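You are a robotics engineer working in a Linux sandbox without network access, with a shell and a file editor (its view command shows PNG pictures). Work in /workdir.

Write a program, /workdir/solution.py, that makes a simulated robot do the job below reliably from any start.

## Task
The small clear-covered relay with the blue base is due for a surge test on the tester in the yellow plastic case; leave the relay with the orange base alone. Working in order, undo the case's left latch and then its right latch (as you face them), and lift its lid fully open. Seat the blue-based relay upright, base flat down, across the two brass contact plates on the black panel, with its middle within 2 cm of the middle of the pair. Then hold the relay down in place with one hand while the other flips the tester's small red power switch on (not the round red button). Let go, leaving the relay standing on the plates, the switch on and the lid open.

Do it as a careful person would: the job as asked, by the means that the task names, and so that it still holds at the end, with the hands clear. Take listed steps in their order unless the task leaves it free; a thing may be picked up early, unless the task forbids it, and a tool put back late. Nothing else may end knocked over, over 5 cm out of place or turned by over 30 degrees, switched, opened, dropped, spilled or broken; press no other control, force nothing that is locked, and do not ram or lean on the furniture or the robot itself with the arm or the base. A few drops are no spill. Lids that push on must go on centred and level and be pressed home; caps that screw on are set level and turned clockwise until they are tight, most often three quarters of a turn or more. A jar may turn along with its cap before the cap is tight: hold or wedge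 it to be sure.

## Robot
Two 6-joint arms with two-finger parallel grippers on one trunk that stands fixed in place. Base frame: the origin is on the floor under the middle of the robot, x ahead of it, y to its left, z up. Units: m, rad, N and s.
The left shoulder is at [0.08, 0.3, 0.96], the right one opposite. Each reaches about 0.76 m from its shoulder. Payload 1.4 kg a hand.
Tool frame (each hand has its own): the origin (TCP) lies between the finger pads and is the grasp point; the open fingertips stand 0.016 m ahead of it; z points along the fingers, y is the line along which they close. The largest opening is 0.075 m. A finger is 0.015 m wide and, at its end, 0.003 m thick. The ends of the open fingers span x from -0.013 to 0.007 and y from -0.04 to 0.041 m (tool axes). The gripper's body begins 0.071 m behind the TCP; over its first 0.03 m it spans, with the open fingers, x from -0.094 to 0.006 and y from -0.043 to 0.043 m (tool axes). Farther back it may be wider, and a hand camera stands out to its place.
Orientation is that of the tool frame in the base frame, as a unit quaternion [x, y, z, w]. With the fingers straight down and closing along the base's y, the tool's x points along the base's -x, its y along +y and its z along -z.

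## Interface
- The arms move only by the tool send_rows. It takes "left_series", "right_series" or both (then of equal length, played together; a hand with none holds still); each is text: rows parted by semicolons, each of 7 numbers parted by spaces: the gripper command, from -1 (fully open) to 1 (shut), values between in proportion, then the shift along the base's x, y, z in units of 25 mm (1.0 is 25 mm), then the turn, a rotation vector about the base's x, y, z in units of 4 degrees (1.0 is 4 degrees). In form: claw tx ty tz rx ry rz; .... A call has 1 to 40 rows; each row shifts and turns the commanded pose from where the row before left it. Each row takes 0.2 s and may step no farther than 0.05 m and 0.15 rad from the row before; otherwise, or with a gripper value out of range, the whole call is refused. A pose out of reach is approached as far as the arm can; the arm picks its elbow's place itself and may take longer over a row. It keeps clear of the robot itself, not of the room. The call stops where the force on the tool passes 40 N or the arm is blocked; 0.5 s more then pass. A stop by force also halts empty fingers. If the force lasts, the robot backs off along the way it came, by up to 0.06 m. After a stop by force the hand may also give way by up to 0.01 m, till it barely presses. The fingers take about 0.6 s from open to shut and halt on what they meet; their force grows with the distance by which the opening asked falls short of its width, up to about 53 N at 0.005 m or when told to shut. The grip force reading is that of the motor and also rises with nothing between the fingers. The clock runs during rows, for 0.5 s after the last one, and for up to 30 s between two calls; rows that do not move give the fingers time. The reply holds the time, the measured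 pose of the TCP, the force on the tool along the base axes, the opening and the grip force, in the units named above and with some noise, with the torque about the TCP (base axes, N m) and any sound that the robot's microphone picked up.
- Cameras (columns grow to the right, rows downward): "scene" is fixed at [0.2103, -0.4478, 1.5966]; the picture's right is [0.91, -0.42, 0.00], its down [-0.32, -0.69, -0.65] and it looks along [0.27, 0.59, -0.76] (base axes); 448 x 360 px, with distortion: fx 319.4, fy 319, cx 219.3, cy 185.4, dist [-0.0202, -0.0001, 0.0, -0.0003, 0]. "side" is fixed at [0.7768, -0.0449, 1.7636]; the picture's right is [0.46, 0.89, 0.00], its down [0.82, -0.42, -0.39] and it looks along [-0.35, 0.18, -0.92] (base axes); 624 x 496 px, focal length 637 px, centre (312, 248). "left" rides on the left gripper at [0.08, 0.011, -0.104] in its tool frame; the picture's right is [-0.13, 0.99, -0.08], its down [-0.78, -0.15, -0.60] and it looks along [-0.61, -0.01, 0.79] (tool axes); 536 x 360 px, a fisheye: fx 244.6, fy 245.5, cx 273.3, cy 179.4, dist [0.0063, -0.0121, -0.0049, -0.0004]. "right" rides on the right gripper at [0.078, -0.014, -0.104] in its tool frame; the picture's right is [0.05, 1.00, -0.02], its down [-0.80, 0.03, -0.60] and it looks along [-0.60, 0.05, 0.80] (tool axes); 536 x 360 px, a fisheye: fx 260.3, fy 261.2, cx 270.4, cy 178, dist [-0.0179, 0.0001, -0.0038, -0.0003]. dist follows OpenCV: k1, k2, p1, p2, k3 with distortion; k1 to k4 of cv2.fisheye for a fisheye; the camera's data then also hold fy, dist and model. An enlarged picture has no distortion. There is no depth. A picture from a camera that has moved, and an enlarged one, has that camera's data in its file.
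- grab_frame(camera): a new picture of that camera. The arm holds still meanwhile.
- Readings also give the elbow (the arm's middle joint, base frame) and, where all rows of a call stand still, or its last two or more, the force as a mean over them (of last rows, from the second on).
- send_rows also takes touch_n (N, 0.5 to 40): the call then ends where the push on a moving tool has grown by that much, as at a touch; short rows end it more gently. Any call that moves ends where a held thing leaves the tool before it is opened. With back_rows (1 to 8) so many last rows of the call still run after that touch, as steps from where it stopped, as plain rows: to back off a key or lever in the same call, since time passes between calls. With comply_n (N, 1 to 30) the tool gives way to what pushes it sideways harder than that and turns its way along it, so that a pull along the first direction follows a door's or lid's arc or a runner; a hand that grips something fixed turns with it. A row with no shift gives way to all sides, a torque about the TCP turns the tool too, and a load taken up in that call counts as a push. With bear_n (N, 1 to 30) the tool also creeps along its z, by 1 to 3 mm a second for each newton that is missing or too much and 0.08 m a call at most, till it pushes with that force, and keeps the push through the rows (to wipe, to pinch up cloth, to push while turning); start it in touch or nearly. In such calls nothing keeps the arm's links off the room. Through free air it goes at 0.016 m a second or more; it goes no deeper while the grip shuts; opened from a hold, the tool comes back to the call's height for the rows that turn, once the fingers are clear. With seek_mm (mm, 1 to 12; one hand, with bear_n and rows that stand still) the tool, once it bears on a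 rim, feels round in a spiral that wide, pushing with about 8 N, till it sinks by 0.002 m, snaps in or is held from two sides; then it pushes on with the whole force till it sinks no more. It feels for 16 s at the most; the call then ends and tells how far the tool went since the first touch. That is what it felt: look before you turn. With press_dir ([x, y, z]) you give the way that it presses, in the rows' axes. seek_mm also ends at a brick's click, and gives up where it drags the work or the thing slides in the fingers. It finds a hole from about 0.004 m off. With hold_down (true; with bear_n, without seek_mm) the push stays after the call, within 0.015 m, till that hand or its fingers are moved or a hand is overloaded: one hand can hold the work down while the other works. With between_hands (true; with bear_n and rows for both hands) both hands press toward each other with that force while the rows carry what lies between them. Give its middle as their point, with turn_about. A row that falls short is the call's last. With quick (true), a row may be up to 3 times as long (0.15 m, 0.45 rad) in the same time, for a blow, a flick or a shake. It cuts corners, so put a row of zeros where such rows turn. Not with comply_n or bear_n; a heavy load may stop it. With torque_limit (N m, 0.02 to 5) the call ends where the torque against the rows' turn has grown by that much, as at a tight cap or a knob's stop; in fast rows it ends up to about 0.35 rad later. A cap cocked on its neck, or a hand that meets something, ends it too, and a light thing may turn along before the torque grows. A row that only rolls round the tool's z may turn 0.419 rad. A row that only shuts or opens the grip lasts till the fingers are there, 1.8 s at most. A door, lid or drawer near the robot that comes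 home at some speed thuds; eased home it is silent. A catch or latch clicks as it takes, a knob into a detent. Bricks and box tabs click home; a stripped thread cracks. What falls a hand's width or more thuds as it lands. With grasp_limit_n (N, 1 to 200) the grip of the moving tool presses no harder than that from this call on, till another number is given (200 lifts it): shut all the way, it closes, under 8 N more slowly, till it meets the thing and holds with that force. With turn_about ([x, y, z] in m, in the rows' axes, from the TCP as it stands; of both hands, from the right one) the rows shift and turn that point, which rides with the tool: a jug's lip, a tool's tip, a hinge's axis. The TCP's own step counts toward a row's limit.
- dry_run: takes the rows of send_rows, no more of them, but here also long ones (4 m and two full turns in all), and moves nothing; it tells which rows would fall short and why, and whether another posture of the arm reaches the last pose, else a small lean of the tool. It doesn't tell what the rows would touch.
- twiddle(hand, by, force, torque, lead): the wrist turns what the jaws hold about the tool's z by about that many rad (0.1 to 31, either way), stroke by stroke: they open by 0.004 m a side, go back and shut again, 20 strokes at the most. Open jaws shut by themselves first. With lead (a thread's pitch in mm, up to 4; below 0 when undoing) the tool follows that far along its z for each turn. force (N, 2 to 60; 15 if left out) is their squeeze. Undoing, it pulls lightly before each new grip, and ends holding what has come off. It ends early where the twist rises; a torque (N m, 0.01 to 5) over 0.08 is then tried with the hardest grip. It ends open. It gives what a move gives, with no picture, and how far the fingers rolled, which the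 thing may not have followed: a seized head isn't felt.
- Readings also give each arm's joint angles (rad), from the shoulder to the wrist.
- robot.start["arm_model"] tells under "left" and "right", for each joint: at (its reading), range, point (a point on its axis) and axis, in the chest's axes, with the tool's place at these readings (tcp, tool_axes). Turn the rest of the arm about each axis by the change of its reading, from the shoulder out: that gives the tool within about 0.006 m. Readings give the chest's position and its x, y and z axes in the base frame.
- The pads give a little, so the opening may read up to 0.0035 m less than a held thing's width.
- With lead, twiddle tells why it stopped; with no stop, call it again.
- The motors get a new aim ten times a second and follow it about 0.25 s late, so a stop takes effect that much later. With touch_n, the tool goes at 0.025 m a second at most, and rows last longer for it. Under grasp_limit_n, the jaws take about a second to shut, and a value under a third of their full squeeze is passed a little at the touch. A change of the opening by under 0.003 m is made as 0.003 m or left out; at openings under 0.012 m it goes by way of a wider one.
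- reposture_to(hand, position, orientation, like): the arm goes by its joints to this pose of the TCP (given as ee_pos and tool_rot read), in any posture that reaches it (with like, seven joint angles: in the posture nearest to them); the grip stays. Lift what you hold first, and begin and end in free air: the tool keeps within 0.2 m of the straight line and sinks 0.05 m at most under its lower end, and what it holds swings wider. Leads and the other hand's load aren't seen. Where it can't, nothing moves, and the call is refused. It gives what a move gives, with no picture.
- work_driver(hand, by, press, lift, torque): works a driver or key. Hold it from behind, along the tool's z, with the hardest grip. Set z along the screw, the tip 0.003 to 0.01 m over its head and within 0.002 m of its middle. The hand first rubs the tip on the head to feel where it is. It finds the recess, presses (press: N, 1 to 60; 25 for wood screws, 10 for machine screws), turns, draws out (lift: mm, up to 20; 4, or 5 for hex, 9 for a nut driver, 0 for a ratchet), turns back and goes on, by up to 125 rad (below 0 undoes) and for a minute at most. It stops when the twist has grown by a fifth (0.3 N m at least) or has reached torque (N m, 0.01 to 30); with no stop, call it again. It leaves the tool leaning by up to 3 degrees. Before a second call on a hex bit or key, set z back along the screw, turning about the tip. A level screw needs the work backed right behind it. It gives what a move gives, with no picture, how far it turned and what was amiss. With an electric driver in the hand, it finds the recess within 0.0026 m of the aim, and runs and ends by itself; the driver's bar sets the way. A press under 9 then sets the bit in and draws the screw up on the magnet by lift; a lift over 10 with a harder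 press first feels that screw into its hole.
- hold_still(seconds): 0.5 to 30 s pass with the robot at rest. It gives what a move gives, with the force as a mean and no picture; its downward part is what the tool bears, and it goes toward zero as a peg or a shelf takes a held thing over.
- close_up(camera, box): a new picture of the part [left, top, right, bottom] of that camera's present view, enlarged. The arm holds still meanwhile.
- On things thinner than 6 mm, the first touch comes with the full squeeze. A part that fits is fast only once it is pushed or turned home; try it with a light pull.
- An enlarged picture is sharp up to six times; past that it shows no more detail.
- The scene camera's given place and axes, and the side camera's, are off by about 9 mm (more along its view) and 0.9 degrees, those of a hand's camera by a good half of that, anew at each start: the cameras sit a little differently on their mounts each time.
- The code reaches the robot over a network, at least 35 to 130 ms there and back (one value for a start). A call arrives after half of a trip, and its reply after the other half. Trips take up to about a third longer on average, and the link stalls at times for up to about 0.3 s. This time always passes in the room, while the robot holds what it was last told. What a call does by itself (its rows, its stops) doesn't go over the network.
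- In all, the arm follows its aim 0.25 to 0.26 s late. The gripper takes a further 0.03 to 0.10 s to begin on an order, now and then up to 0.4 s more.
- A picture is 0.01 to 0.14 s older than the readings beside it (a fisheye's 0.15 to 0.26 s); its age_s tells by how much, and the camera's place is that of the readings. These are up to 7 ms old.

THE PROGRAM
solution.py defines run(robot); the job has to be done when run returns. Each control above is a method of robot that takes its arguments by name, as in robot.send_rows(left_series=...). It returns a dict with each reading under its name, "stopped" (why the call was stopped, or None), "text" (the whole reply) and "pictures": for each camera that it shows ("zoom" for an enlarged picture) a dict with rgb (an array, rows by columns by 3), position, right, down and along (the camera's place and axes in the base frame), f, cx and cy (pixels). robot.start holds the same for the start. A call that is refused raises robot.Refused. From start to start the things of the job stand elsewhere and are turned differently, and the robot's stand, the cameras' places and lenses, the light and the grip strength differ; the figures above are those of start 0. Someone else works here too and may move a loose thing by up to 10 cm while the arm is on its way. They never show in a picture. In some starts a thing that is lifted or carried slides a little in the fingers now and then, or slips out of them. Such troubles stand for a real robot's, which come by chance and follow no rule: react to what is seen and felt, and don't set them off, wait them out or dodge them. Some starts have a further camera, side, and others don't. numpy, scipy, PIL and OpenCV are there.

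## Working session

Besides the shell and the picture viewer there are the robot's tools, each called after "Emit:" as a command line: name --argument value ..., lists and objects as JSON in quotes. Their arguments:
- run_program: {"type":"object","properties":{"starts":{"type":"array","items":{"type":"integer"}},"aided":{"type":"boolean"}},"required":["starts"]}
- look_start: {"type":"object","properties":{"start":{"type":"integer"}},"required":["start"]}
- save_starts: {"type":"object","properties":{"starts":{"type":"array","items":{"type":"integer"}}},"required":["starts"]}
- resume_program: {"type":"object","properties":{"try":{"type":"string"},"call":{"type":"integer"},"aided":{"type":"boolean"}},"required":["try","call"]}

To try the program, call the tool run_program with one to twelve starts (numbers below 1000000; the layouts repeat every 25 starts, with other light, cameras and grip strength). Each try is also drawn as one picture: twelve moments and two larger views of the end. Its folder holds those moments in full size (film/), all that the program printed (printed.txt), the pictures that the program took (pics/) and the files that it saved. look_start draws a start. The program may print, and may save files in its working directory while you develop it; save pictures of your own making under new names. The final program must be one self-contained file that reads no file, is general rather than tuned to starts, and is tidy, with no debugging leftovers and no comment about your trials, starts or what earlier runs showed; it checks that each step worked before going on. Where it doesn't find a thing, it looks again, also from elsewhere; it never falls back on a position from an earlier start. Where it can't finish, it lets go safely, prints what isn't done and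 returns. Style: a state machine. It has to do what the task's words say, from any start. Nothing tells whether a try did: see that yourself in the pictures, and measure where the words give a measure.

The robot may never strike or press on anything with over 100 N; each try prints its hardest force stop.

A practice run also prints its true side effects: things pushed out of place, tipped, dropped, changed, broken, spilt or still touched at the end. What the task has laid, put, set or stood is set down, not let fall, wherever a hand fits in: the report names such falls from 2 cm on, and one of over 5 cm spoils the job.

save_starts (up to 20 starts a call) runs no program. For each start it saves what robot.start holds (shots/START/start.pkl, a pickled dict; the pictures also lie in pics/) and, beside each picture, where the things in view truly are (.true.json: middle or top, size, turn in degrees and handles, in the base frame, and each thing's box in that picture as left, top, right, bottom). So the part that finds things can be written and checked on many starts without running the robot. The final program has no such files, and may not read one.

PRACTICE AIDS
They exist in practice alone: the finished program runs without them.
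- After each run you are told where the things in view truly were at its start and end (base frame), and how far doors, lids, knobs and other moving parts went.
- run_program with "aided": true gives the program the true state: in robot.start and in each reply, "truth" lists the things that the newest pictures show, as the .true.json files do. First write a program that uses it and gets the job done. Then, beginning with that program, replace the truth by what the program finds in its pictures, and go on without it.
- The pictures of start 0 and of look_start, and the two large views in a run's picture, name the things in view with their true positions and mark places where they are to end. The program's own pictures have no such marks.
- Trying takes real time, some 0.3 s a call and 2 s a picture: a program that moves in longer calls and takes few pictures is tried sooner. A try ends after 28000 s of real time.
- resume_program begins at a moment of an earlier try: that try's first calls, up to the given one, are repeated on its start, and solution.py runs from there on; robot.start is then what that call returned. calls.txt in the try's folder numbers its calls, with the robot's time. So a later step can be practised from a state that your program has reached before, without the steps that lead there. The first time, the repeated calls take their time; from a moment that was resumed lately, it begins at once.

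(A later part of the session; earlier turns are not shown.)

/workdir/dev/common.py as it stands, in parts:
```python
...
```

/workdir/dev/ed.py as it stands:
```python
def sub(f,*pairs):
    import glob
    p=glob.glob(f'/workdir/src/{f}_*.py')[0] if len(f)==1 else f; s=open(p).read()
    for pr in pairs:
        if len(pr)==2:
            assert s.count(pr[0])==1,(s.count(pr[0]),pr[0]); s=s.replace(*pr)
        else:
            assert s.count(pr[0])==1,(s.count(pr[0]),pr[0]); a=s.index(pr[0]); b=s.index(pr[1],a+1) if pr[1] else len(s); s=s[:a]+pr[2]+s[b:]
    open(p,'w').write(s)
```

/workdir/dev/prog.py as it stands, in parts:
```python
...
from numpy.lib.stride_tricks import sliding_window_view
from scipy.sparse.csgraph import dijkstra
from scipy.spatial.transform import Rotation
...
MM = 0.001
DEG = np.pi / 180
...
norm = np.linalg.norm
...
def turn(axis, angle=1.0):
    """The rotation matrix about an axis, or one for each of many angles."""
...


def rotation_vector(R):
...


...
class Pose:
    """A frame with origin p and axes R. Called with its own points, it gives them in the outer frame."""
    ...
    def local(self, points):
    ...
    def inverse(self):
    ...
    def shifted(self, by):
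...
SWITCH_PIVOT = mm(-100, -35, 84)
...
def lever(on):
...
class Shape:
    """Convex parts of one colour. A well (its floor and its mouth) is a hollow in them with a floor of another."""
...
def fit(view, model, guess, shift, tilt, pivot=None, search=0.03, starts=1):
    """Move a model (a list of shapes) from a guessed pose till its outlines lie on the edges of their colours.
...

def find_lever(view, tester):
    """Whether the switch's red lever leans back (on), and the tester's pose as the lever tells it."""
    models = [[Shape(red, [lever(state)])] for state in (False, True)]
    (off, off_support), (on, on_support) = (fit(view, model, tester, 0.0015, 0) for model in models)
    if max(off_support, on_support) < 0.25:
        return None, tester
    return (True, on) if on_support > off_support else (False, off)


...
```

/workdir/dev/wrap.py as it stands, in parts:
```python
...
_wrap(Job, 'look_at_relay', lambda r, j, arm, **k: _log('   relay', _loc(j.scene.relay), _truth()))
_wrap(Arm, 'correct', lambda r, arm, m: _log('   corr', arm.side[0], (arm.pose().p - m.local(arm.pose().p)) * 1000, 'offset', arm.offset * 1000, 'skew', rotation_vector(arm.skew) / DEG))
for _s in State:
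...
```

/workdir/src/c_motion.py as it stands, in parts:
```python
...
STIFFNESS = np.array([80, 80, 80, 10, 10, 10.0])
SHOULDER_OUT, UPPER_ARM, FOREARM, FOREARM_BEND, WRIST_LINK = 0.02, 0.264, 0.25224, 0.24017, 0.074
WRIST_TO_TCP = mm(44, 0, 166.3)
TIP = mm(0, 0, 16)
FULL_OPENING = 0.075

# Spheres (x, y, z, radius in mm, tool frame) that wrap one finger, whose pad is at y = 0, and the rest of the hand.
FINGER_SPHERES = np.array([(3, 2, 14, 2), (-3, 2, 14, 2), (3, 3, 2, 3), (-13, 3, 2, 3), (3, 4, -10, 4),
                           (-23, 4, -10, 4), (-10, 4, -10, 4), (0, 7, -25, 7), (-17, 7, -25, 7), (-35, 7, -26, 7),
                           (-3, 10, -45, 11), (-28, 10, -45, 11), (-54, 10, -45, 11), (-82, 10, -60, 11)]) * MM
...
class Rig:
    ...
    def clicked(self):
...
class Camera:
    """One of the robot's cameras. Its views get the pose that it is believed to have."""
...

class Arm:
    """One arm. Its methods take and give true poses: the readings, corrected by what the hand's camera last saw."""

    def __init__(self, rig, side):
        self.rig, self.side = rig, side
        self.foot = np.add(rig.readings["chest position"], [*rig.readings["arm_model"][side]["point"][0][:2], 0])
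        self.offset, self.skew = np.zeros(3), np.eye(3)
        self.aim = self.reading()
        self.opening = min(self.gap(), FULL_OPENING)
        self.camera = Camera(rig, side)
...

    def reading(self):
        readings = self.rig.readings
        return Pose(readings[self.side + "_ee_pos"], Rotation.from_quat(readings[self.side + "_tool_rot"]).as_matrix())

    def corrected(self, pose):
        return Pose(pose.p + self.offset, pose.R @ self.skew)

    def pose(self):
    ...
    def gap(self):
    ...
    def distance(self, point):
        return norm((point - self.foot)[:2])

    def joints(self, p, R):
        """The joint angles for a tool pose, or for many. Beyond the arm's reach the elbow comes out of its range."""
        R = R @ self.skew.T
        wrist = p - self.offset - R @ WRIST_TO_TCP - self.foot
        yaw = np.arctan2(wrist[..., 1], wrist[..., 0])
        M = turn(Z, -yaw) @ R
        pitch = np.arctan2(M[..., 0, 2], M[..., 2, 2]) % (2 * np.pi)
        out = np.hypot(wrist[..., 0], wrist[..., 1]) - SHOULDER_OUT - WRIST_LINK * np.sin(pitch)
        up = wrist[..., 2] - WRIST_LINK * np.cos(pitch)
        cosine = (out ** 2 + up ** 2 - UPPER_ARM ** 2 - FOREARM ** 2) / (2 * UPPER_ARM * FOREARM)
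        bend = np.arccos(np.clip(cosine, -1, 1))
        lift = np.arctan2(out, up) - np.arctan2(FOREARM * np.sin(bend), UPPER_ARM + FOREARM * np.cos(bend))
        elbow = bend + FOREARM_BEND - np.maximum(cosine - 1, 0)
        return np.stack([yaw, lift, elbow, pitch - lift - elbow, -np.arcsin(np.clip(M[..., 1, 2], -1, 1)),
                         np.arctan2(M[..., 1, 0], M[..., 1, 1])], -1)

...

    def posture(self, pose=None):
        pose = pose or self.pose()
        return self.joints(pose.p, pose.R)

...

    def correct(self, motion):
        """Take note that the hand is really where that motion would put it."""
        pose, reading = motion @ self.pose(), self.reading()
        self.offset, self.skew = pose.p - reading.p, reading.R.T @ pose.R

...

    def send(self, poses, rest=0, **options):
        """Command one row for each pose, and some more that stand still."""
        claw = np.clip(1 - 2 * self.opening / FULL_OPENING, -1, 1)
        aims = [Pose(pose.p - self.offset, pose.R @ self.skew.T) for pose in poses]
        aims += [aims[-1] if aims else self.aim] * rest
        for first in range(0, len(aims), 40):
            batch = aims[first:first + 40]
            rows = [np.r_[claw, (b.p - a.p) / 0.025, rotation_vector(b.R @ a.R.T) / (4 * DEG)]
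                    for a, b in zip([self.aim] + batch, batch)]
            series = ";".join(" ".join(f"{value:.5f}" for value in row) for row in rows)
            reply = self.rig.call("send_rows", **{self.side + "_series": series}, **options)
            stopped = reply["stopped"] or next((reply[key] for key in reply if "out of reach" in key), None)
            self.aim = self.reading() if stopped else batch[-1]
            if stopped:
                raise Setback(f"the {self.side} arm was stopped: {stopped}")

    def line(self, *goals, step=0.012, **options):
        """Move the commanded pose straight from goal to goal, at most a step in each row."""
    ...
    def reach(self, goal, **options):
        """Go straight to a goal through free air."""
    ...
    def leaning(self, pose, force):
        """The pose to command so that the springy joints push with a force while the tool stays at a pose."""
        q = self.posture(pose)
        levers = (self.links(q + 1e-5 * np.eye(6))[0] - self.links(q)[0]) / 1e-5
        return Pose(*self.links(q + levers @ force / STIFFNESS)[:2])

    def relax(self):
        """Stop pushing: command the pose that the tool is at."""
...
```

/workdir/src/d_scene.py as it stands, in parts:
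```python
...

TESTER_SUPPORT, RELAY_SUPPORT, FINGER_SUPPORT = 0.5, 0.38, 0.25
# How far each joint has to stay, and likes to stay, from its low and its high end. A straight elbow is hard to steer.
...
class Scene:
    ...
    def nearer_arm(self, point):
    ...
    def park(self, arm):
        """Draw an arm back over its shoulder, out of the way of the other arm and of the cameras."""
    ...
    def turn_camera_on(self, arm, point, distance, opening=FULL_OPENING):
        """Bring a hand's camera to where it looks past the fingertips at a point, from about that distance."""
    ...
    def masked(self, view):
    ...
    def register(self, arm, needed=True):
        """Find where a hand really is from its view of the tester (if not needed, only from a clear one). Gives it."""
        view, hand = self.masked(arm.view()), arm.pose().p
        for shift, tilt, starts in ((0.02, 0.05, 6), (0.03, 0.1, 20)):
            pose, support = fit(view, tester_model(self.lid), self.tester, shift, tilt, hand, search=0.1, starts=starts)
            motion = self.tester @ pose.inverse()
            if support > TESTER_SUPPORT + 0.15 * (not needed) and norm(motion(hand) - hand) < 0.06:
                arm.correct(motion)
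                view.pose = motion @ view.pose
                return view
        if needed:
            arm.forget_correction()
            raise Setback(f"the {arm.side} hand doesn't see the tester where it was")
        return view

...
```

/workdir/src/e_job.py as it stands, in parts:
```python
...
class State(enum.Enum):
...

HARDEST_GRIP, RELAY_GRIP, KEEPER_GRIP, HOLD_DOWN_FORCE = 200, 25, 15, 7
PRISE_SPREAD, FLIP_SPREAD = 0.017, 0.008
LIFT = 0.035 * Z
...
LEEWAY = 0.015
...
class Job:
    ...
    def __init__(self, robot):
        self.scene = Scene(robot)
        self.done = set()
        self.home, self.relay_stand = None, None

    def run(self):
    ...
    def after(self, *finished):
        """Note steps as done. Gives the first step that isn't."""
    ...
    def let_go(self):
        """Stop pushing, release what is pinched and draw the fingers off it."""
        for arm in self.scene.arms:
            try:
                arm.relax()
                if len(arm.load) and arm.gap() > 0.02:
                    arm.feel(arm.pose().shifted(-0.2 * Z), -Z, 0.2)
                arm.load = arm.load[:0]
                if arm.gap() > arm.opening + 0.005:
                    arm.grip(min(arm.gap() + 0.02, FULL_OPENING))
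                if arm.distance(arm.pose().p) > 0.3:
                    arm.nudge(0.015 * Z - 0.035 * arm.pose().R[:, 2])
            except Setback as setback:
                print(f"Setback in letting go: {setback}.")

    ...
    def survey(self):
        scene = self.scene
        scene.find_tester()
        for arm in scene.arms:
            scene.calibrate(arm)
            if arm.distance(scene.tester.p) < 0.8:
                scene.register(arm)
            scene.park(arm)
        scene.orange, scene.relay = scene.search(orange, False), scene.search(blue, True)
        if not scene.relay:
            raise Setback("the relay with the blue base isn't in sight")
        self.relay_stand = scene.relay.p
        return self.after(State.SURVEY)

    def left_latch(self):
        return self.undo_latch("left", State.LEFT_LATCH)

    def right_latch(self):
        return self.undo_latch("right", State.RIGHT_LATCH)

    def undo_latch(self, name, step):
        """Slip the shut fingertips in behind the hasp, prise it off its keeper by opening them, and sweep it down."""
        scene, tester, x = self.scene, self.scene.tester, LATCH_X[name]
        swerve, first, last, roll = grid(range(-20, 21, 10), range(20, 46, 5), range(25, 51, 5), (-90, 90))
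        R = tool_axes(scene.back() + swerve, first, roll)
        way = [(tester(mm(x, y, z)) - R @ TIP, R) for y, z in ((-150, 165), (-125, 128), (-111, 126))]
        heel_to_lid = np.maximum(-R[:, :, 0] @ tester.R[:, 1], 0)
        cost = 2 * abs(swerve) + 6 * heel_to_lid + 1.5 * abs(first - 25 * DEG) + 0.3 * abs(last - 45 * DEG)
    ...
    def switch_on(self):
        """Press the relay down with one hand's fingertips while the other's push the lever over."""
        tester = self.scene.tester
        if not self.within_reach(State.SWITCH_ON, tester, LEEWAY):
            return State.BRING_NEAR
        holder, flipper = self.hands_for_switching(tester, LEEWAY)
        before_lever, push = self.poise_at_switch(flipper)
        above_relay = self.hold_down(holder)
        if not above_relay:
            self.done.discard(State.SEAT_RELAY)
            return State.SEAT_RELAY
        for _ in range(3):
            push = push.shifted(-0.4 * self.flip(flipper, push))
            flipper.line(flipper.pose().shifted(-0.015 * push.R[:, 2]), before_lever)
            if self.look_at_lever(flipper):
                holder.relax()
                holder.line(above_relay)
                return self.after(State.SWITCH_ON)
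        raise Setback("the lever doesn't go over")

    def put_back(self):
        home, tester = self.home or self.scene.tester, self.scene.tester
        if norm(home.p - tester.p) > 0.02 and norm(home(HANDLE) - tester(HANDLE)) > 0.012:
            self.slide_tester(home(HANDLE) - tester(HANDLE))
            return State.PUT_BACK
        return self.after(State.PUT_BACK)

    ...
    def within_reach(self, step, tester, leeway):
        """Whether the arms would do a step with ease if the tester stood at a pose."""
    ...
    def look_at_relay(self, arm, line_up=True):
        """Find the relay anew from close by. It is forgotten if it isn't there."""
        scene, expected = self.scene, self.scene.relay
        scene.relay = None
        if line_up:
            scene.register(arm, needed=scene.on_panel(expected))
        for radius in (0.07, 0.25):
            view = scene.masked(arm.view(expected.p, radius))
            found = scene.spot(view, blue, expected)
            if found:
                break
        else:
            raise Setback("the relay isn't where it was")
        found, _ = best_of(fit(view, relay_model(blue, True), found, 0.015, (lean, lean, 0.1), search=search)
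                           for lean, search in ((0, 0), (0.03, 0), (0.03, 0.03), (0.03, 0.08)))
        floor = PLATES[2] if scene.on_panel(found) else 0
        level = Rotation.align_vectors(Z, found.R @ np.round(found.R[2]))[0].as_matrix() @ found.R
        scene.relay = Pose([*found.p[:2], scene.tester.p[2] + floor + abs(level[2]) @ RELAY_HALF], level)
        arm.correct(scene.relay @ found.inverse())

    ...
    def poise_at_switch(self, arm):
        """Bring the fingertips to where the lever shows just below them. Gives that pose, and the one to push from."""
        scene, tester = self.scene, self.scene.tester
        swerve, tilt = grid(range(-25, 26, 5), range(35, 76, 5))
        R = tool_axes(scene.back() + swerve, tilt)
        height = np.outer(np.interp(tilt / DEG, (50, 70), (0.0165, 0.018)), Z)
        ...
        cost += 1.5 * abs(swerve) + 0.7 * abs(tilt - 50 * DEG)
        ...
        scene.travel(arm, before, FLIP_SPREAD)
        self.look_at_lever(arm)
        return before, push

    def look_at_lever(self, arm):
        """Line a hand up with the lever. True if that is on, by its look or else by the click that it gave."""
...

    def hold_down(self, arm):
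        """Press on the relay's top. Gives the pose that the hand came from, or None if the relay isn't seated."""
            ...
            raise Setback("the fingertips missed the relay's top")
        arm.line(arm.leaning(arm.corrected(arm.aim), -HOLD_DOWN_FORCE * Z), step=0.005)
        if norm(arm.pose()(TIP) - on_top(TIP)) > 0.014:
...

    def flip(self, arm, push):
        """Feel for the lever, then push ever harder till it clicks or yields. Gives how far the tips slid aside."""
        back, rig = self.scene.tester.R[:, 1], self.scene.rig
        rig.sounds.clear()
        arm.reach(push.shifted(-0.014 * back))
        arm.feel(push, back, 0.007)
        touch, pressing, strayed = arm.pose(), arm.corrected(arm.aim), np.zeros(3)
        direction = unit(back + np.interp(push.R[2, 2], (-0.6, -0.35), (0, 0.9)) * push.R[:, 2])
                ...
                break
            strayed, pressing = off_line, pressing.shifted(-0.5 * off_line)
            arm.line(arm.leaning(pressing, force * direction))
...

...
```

```bash
cd /workdir/dev && python3 - <<'E'
from ed import sub
s=open('../src/c_motion.py').read()
sub('c',
('''class Arm:
''','''    def reading(self):''','''class Chain:
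    """The kinematics of an arm whose joints are off by a bias, and whose tool is off by an offset and a skew."""

    def __init__(self, foot):
        self.foot, self.bias, self.offset, self.skew = foot, np.zeros(6), np.zeros(3), np.eye(3)

    def joints(self, p, R):
        """The joint angles for a tool pose, or for many. Beyond the arm's reach the elbow comes out of its range."""
        R = R @ self.skew.T
        wrist = p - self.offset - R @ WRIST_TO_TCP - self.foot
        yaw = np.arctan2(wrist[..., 1], wrist[..., 0])
        M = turn(Z, -yaw) @ R
        pitch = np.arctan2(M[..., 0, 2], M[..., 2, 2]) % (2 * np.pi)
        out = np.hypot(wrist[..., 0], wrist[..., 1]) - SHOULDER_OUT - WRIST_LINK * np.sin(pitch)
        up = wrist[..., 2] - WRIST_LINK * np.cos(pitch)
        cosine = (out ** 2 + up ** 2 - UPPER_ARM ** 2 - FOREARM ** 2) / (2 * UPPER_ARM * FOREARM)
        bend = np.arccos(np.clip(cosine, -1, 1))
        lift = np.arctan2(out, up) - np.arctan2(FOREARM * np.sin(bend), UPPER_ARM + FOREARM * np.cos(bend))
        elbow = bend + FOREARM_BEND
        return np.stack([yaw, lift, elbow, pitch - lift - elbow, -np.arcsin(np.clip(M[..., 1, 2], -1, 1)),
                         np.arctan2(M[..., 1, 0], M[..., 1, 1])], -1) - self.bias

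    def links(self, q):
        """For joint angles: the TCP, the tool's axes, and the places of shoulder, elbow and wrist."""
        q = q + self.bias
        plane = turn(Z, q[..., 0])
        pitches = np.cumsum(q[..., 1:4], -1) - [0, FOREARM_BEND, 0]
        places = [self.foot + self.offset + SHOULDER_OUT * plane[..., 0]]
        for i, length in enumerate((UPPER_ARM, FOREARM, WRIST_LINK)):
            pitch = pitches[..., i, None]
            places.append(places[-1] + length * (np.sin(pitch) * plane[..., 0] + np.cos(pitch) * Z))
        R = plane @ turn(Y, pitches[..., 2]) @ turn(X, q[..., 4]) @ turn(Z, q[..., 5])
        return places[-1] + R @ WRIST_TO_TCP, R @ self.skew, places[:3]

    def tool(self, q):
        return Pose(*self.links(q)[:2])

    def jacobian(self, q):
        """How the tool shifts (three rows) and turns (three more) with each joint."""
        now, (p, R, _) = self.tool(q), self.links(q + 1e-5 * np.eye(6))
        return np.hstack([p - now.p, rotation_vector(R @ now.R.T)]).T / 1e-5


class Arm(Chain):
    """One arm. Its methods take and give true poses: the readings, corrected by what the hand's camera has seen."""

    def __init__(self, rig, side):
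        super().__init__(np.add(rig.readings["chest position"], [*rig.readings["arm_model"][side]["point"][0][:2], 0]))
        self.rig, self.side, self.ideal = rig, side, Chain(self.foot)
        self.errors, self.doubt = np.zeros(len(ARM_ERRORS)), np.diag(ARM_ERRORS ** 2)
        self.aim = self.reading()
        self.opening = min(self.gap(), FULL_OPENING)
        self.camera = Camera(rig, side)
        self.mount = self.aim.inverse() @ self.camera.whole.pose
        self.load = np.zeros((0, 4))
        self.random = np.random.default_rng(0)

'''),
('''Beyond the arm's reach the elbow comes out of its range."""
        R = R @ self.skew.T
        wrist = p - self.offset - R @ WRIST_TO_TCP - self.foot
        yaw = np.arctan2(wrist[..., 1], wrist[..., 0])
        M = turn(Z, -yaw) @ R
        pitch = np.arctan2(M[..., 0, 2], M[..., 2, 2]) % (2 * np.pi)
        out = np.hypot(wrist[..., 0], wrist[..., 1]) - SHOULDER_OUT - WRIST_LINK * np.sin(pitch)
        up = wrist[..., 2] - WRIST_LINK * np.cos(pitch)
        cosine = (out ** 2 + up ** 2 - UPPER_ARM ** 2 - FOREARM ** 2) / (2 * UPPER_ARM * FOREARM)
        bend = np.arccos(np.clip(cosine, -1, 1))
        lift = np.arctan2(out, up) - np.arctan2(FOREARM * np.sin(bend), UPPER_ARM + FOREARM * np.cos(bend))
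        elbow = bend + FOREARM_BEND
''','''Beyond the arm's reach the elbow comes out straight."""
        R = R @ self.skew.T
        wrist = p - self.offset - R @ WRIST_TO_TCP - self.foot
        yaw = np.arctan2(wrist[..., 1], wrist[..., 0])
        M = turn(Z, -yaw) @ R
        pitch = np.arctan2(M[..., 0, 2], M[..., 2, 2]) % (2 * np.pi)
        out = np.hypot(wrist[..., 0], wrist[..., 1]) - SHOULDER_OUT - WRIST_LINK * np.sin(pitch)
        up = wrist[..., 2] - WRIST_LINK * np.cos(pitch)
        cosine = (out ** 2 + up ** 2 - UPPER_ARM ** 2 - FOREARM ** 2) / (2 * UPPER_ARM * FOREARM)
        bend = np.arccos(np.clip(cosine, -1, 1))
        lift = np.arctan2(out, up) - np.arctan2(FOREARM * np.sin(bend), UPPER_ARM + FOREARM * np.cos(bend))
        elbow = bend + FOREARM_BEND
'''),
('''        return Pose(pose.p + self.offset, pose.R @ self.skew)
''','''        return self.tool(self.ideal.joints(pose.p, pose.R))
'''),
('''        return norm((point - self.foot)[:2])
''','''    def posture(self''','''        return norm((point - self.foot)[:2])

'''),
('''    def correct(self, motion):''','''    def send(self''','''    def learn(self, pose):
        """Refine the estimate of the arm's lasting errors by a pose that the hand is seen at (a Kalman filter)."""
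        reading = self.reading()
        effects = np.hstack([self.ideal.jacobian(self.posture()), block_diag(np.eye(3), reading.R)])
        surprise = np.r_[pose.p - reading.p, rotation_vector(pose.R @ reading.R.T)] - effects @ self.errors
        weight = np.linalg.inv(effects @ self.doubt @ effects.T + np.diag(SIGHTING_ERRORS ** 2))
        gain = self.doubt @ effects.T @ weight / max(surprise @ weight @ surprise / 20, 1)
        self.errors, self.doubt = self.errors + gain @ surprise, self.doubt - gain @ effects @ self.doubt
        self.bias = self.errors[:6]
        self.correct(pose)

    def correct(self, pose):
        """Take note that the hand is really at a pose."""
        believed = self.pose()
        self.offset, self.skew = self.offset + pose.p - believed.p, self.skew @ believed.R.T @ pose.R

    def forget_correction(self):
        self.offset, self.skew = self.errors[6:9], turn(self.errors[9:])

'''),
('''        aims = [Pose(pose.p - self.offset, pose.R @ self.skew.T) for pose in poses]
''','''        aims = [self.ideal.tool(self.posture(pose)) for pose in poses]
'''),
('''        levers = (self.links(q + 1e-5 * np.eye(6))[0] - self.links(q)[0]) / 1e-5
        return Pose(*self.links(q + levers @ force / STIFFNESS)[:2])
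''','''        return self.tool(q + force @ self.jacobian(q)[:3] / STIFFNESS)
'''),
('''FULL_OPENING = 0.075
''','''FULL_OPENING = 0.075
# The likely size of an arm's errors (its joints, its place, its tool's axes), and of those of one sighting of it.
ARM_ERRORS = np.repeat([2 * DEG, 8 * MM, 0.6 * DEG], [6, 3, 3])
SIGHTING_ERRORS = np.repeat([2.5 * MM, 0.6 * DEG], 3)
'''))
sub('a',('from scipy.sparse','from scipy.linalg import block_diag\nfrom scipy.sparse'))
sub('d',('''                arm.correct(motion)
''','''                arm.learn(motion @ arm.pose())
'''))
sub('b',('''def find_lever(view, tester):''',None,'''def find_lever(view, tester, on):
    """The tester's pose as the switch's red lever tells it if that leans back (on) or forward, and its support."""
    return fit(view, [Shape(red, [lever(on)])], tester, 0.0015, 0)
'''))
sub('e',
('arm.correct(scene.relay @ found.inverse())','arm.correct(scene.relay @ found.inverse() @ arm.pose())'),
('''        self.home, self.relay_stand = None, None
''','''        self.home, self.relay_stand, self.pushes = None, None, 0
'''),
('''        tester = self.scene.tester
        if not self.within_reach(State.SWITCH_ON, tester, LEEWAY):''','''        tester = self.scene.tester
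        if self.pushes and self.lever_is_on():
            return self.after(State.SWITCH_ON)
        if not self.within_reach(State.SWITCH_ON, tester, LEEWAY):'''),
('''        for _ in range(3):
            push = push.shifted''','''    def put_back''','''        self.flip(flipper, push)
        flipper.line(flipper.pose().shifted(-0.015 * push.R[:, 2]), before_lever)
        holder.relax()
        holder.line(above_relay)
        return State.SWITCH_ON

'''),
('''        self.look_at_lever(arm)
        return before, push
''','''    def hold_down''','''        scene.register(arm)
        if norm(arm.pose().p - before.p) > 0.015:
            arm.reach(before, tolerance=0.005)
            scene.register(arm)
        pose, support = find_lever(scene.masked(arm.view(tester(SWITCH_PIVOT), 0.05)), tester, False)
        if support > LEVER_SUPPORT:
            arm.correct(tester @ pose.inverse() @ arm.pose())
        return before, push

    def lever_is_on(self):
        """Look down on the lever. Where that doesn't settle it, go by the click that it gave."""
        scene, pivot = self.scene, self.scene.tester(SWITCH_PIVOT)
        arm = scene.nearer_arm(pivot)
        scene.turn_camera_on(arm, pivot, 0.26)
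        scene.register(arm)
        view = scene.masked(arm.view(pivot, 0.05))
        scene.park(arm)
        off, on = (find_lever(view, scene.tester, state)[1] for state in (False, True))
        return on > off if abs(on - off) > 0.2 else scene.rig.clicked()

'''),
('''-HOLD_DOWN_FORCE * Z), step''','''-np.interp(self.pushes, (0, 3), HOLD_DOWN_FORCES) * Z), step'''),
('''HARDEST_GRIP, RELAY_GRIP, KEEPER_GRIP, HOLD_DOWN_FORCE = 200, 25, 15, 7
''','''HARDEST_GRIP, RELAY_GRIP, KEEPER_GRIP = 200, 25, 15
# The relay is held down harder after each vain push at the lever, which also keeps the tester from sliding.
HOLD_DOWN_FORCES = 7, 20
'''),
('''        arm.line(arm.leaning(arm.corrected(arm.aim), -np.interp(self.pushes, (0, 3), HOLD_DOWN_FORCES) * Z), step=0.005)
''','''        force = np.interp(self.pushes, (0, 3), HOLD_DOWN_FORCES)
        arm.line(arm.leaning(arm.corrected(arm.aim), -force * Z), step=0.005)
'''),
(''' Gives how far the tips slid aside."""''','''"""'''),
('''        rig.sounds.clear()
''','''        rig.sounds.clear()
        self.pushes += 1
'''),
('''touch, pressing, strayed = arm.pose(), arm.corrected(arm.aim), np.zeros(3)''','''touch, pressing = arm.pose(), arm.corrected(arm.aim)'''),
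('''strayed, pressing = off_line, pressing.shifted(-0.5 * off_line)''','''pressing = pressing.shifted(-0.5 * off_line)'''),
('''        arm.relax()
        return strayed
''','''        arm.relax()
'''))
sub('d',('TESTER_SUPPORT, RELAY_SUPPORT, FINGER_SUPPORT = 0.5, 0.38, 0.25','TESTER_SUPPORT, RELAY_SUPPORT, LEVER_SUPPORT, FINGER_SUPPORT = 0.5, 0.38, 0.25, 0.25'))
sub('/workdir/dev/wrap.py',("""(arm.pose().p - m.local(arm.pose().p)) * 1000, 'offset', arm.offset * 1000,""","""'bias', arm.bias / DEG, 'offset', arm.offset * 1000,"""))
E
cat fake.py; grep -n "offset\|skew" ../src/d_scene.py ../src/e_job.py
```

```text
import sys,time,traceback
from common import *
from lay import layout
import prog
from prog import *
class Fake:
    class Refused(Exception): pass
    def __init__(s,n): s.start=start(n); s.r=dict(s.start); s.n=0
    def send_rows(s,left_series=None,right_series=None,**k):
        h='left' if left_series else 'right'; s.n+=1
        p=np.array(s.r[h+'_ee_pos']); R=Rotation.from_quat(s.r[h+'_tool_rot'])
        for row in (left_series or right_series).split(';'):
            v=np.array(row.split(),float); assert norm(v[1:4])<=2 and norm(v[4:])*4*DEG<=.15
            p=p+v[1:4]*.025; R=Rotation.from_rotvec(v[4:]*4*DEG)*R
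        st=[f.name for f in traceback.extract_stack()]; gap=(1-v[0])/2*.075
        if gap<1e-4 and 'grip' in st: s.held=0.0144 if 'open_lid' in st else 0.016 if 'slide_tester' in st else 0.033
        if gap>1e-4: s.held=0
        s.r.update({h+'_ee_pos':p,h+'_tool_rot':R.as_quat(),h+'_opening':max(gap,s.held),'stopped':None}); return s.r
def go(n,relay=None):
    T,O,C=layout(n); C=Pose(O,C); j=Job(Fake(n)); sc=j.scene; out=[]; lo=[9]
    rel=lambda k:Pose(T[k]['centre'],turn(Z,T[k]['yaw']*DEG)) if k in T else Pose(C(mm(140,-280,29)))
    def ft(): sc.tester=C
    sc.find_tester=ft; sc.track_tester=lambda:None; sc.register=lambda a,**k:None; sc.masked=lambda v:v
    sc.calibrate=lambda a:sc.turn_camera_on(a,C(mm(0,0,120)),0.3)
    sc.search=lambda c,t:rel('110 volt relay') if c is orange else (C@relay if relay else rel('24 volt relay')); sc.spot=lambda v,c:sc.relay
    j.look_at_relay=lambda a,**k:None; cnt=[0]
    def ha(*a): cnt[0]+=1; return cnt[0]%2==0
    prog.hasp_hangs_open=ha; j.look_at_lever=lambda a:True; sc.measure_lid=lambda a:setattr(sc,'lid',LID_OPEN)
    for a in sc.arms:
        a.view=lambda *x:None; a.feel=lambda g,d,e,a=a:a.line(g) or True; a.leaning=lambda p,f:p
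    for a in sc.arms:
        def send(poses,a=a,old=a.send,**k):
            lo[-1]=min([lo[-1]]+[a.posture(p)[2] for p in poses if not {'turn_camera_on','park'}&{f.name for f in traceback.extract_stack()}]); old(poses,**k)
        a.send=send
    tr=sc.travel
    def travel(arm,goal,*a,**k):
        who=sys._getframe(1).f_code.co_name; z=goal.R[:,2]@C.R
        if who not in('park','turn_camera_on'): out.append(f"{who[:4]}:{arm.side[0].upper()}{bearing(z)/DEG-90:.0f}/{np.arccos(-z[2].clip(-1,1))/DEG:.0f}"); lo.append(9)
        tr(arm,goal,*a,**k)
    sc.travel=travel; sl=j.slide_tester
    def slide(s): out.append(str((s@C.R*1000)[:2].round().astype(int))); lo.append(9); sl(s)
    j.slide_tester=slide
    t=time.time(); j.run(); print(n,' '.join(o+(f'(e{l:.2f})' if l<1 else '') for o,l in zip(out,lo[1:])),f'{time.time()-t:.0f}s',sc.rig.robot.n,flush=True)
if __name__=='__main__':
    for n in map(int,sys.argv[1:]) if sys.argv[1:] else range(25): go(n)
```

```bash
cd /workdir; ls src dev | head -100; wc -l src/*; cat dev/fake.py; cat dev/mk.sh; cat dev/fk.sh
```

```text
dev:
ba.pkl
ba.py
ba2.py
ba3.py
ba4.py
base.py
common.py
cr.py
drop.py
e1.py
e2.py
e3.py
e4.py
e5.py
e6.py
ed.py
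fake.py
fk.sh
fl.py
head.py
hs.py
lag.py
lag2.py
last.sh
lat.py
lay.py
lg.sh
meet.py
mk.sh
mkres.py
prog.py
reg.pkl
rs.py
sh.py
sm.py
sv.py
t.py
t1.py
t10.py
t19.py
t2.py
t20.py
t21.py
t22.py
t23.py
t24.py
t25.py
t3.py
t30.py
t31.py
t4.pkl
t4.py
t40.py
t41.py
t42.py
t43.py
t44.py
t45.py
t5.py
t6.py
t7.py
t8.py
t9.py
v
vis.py
wrap.py
x1.py
x2.py
x_both.py
x_drop.py
x_noside.py
x_slide.py

src:
a_geometry.py
b_sight.py
c_motion.py
d_scene.py
e_job.py
  137 src/a_geometry.py
  303 src/b_sight.py
  359 src/c_motion.py
  236 src/d_scene.py
  609 src/e_job.py
 1644 total
import sys,time,traceback
from common import *
from lay import layout
import prog
from prog import *
class Fake:
    class Refused(Exception): pass
    def __init__(s,n): s.start=start(n); s.r=dict(s.start); s.n=0
    def send_rows(s,left_series=None,right_series=None,**k):
        h='left' if left_series else 'right'; s.n+=1
        p=np.array(s.r[h+'_ee_pos']); R=Rotation.from_quat(s.r[h+'_tool_rot'])
        for row in (left_series or right_series).split(';'):
            v=np.array(row.split(),float); assert norm(v[1:4])<=2 and norm(v[4:])*4*DEG<=.15
            p=p+v[1:4]*.025; R=Rotation.from_rotvec(v[4:]*4*DEG)*R
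        st=[f.name for f in traceback.extract_stack()]; gap=(1-v[0])/2*.075
        if gap<1e-4 and 'grip' in st: s.held=0.0144 if 'open_lid' in st else 0.016 if 'slide_tester' in st else 0.033
        if gap>1e-4: s.held=0
        s.r.update({h+'_ee_pos':p,h+'_tool_rot':R.as_quat(),h+'_opening':max(gap,s.held),'stopped':None}); return s.r
def go(n,relay=None):
    T,O,C=layout(n); C=Pose(O,C); j=Job(Fake(n)); sc=j.scene; out=[]; lo=[9]
    rel=lambda k:Pose(T[k]['centre'],turn(Z,T[k]['yaw']*DEG)) if k in T else Pose(C(mm(140,-280,29)))
    def ft(): sc.tester=C
    sc.find_tester=ft; sc.track_tester=lambda:None; sc.register=lambda a,**k:None; sc.masked=lambda v:v
    sc.calibrate=lambda a:sc.turn_camera_on(a,C(mm(0,0,120)),0.3)
    sc.search=lambda c,t:rel('110 volt relay') if c is orange else (C@relay if relay else rel('24 volt relay')); sc.spot=lambda v,c:sc.relay
    j.look_at_relay=lambda a,**k:None; cnt=[0]
    def ha(*a): cnt[0]+=1; return cnt[0]%2==0
    prog.hasp_hangs_open=ha; j.look_at_lever=lambda a:True; sc.measure_lid=lambda a:setattr(sc,'lid',LID_OPEN)
    for a in sc.arms:
        a.view=lambda *x:None; a.feel=lambda g,d,e,a=a:a.line(g) or True; a.leaning=lambda p,f:p
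    for a in sc.arms:
        def send(poses,a=a,old=a.send,**k):
            lo[-1]=min([lo[-1]]+[a.posture(p)[2] for p in poses if not {'turn_camera_on','park'}&{f.name for f in traceback.extract_stack()}]); old(poses,**k)
        a.send=send
    tr=sc.travel
    def travel(arm,goal,*a,**k):
        who=sys._getframe(1).f_code.co_name; z=goal.R[:,2]@C.R
        if who not in('park','turn_camera_on'): out.append(f"{who[:4]}:{arm.side[0].upper()}{bearing(z)/DEG-90:.0f}/{np.arccos(-z[2].clip(-1,1))/DEG:.0f}"); lo.append(9)
        tr(arm,goal,*a,**k)
    sc.travel=travel; sl=j.slide_tester
    def slide(s): out.append(str((s@C.R*1000)[:2].round().astype(int))); lo.append(9); sl(s)
    j.slide_tester=slide
    t=time.time(); j.run(); print(n,' '.join(o+(f'(e{l:.2f})' if l<1 else '') for o,l in zip(out,lo[1:])),f'{time.time()-t:.0f}s',sc.rig.robot.n,flush=True)
if __name__=='__main__':
    for n in map(int,sys.argv[1:]) if sys.argv[1:] else range(25): go(n)
# usage: mk.sh [max setbacks] [stop after state] : dev/prog.py = the program; solution.py = the program + logging wrapper
cd /workdir && cat src/[a-e]_*.py > dev/prog.py && sed -e "s/^_MAXSET = .*/_MAXSET = ${1:-99}/" -e "s/^_STOP = .*/_STOP = '$2'/" dev/wrap.py | cat dev/prog.py - ${X:+dev/$X} > solution.py && python3 -m py_compile solution.py
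cd /workdir/dev; (if [ $# = 0 ]; then seq 0 24; else echo $*; fi) | xargs -P 2 -n 13 python3 fake.py | sort -n | uniq -c | sed -e 's/^ *1 //' -e 's/undo:/u/g' -e 's/open:/o/g' -e 's/move:/m/g' -e 's/pois:/p/g' -e 's/hold:/h/g' -e 's/slid:/s/g' -e 's/\[ */[/g'
```

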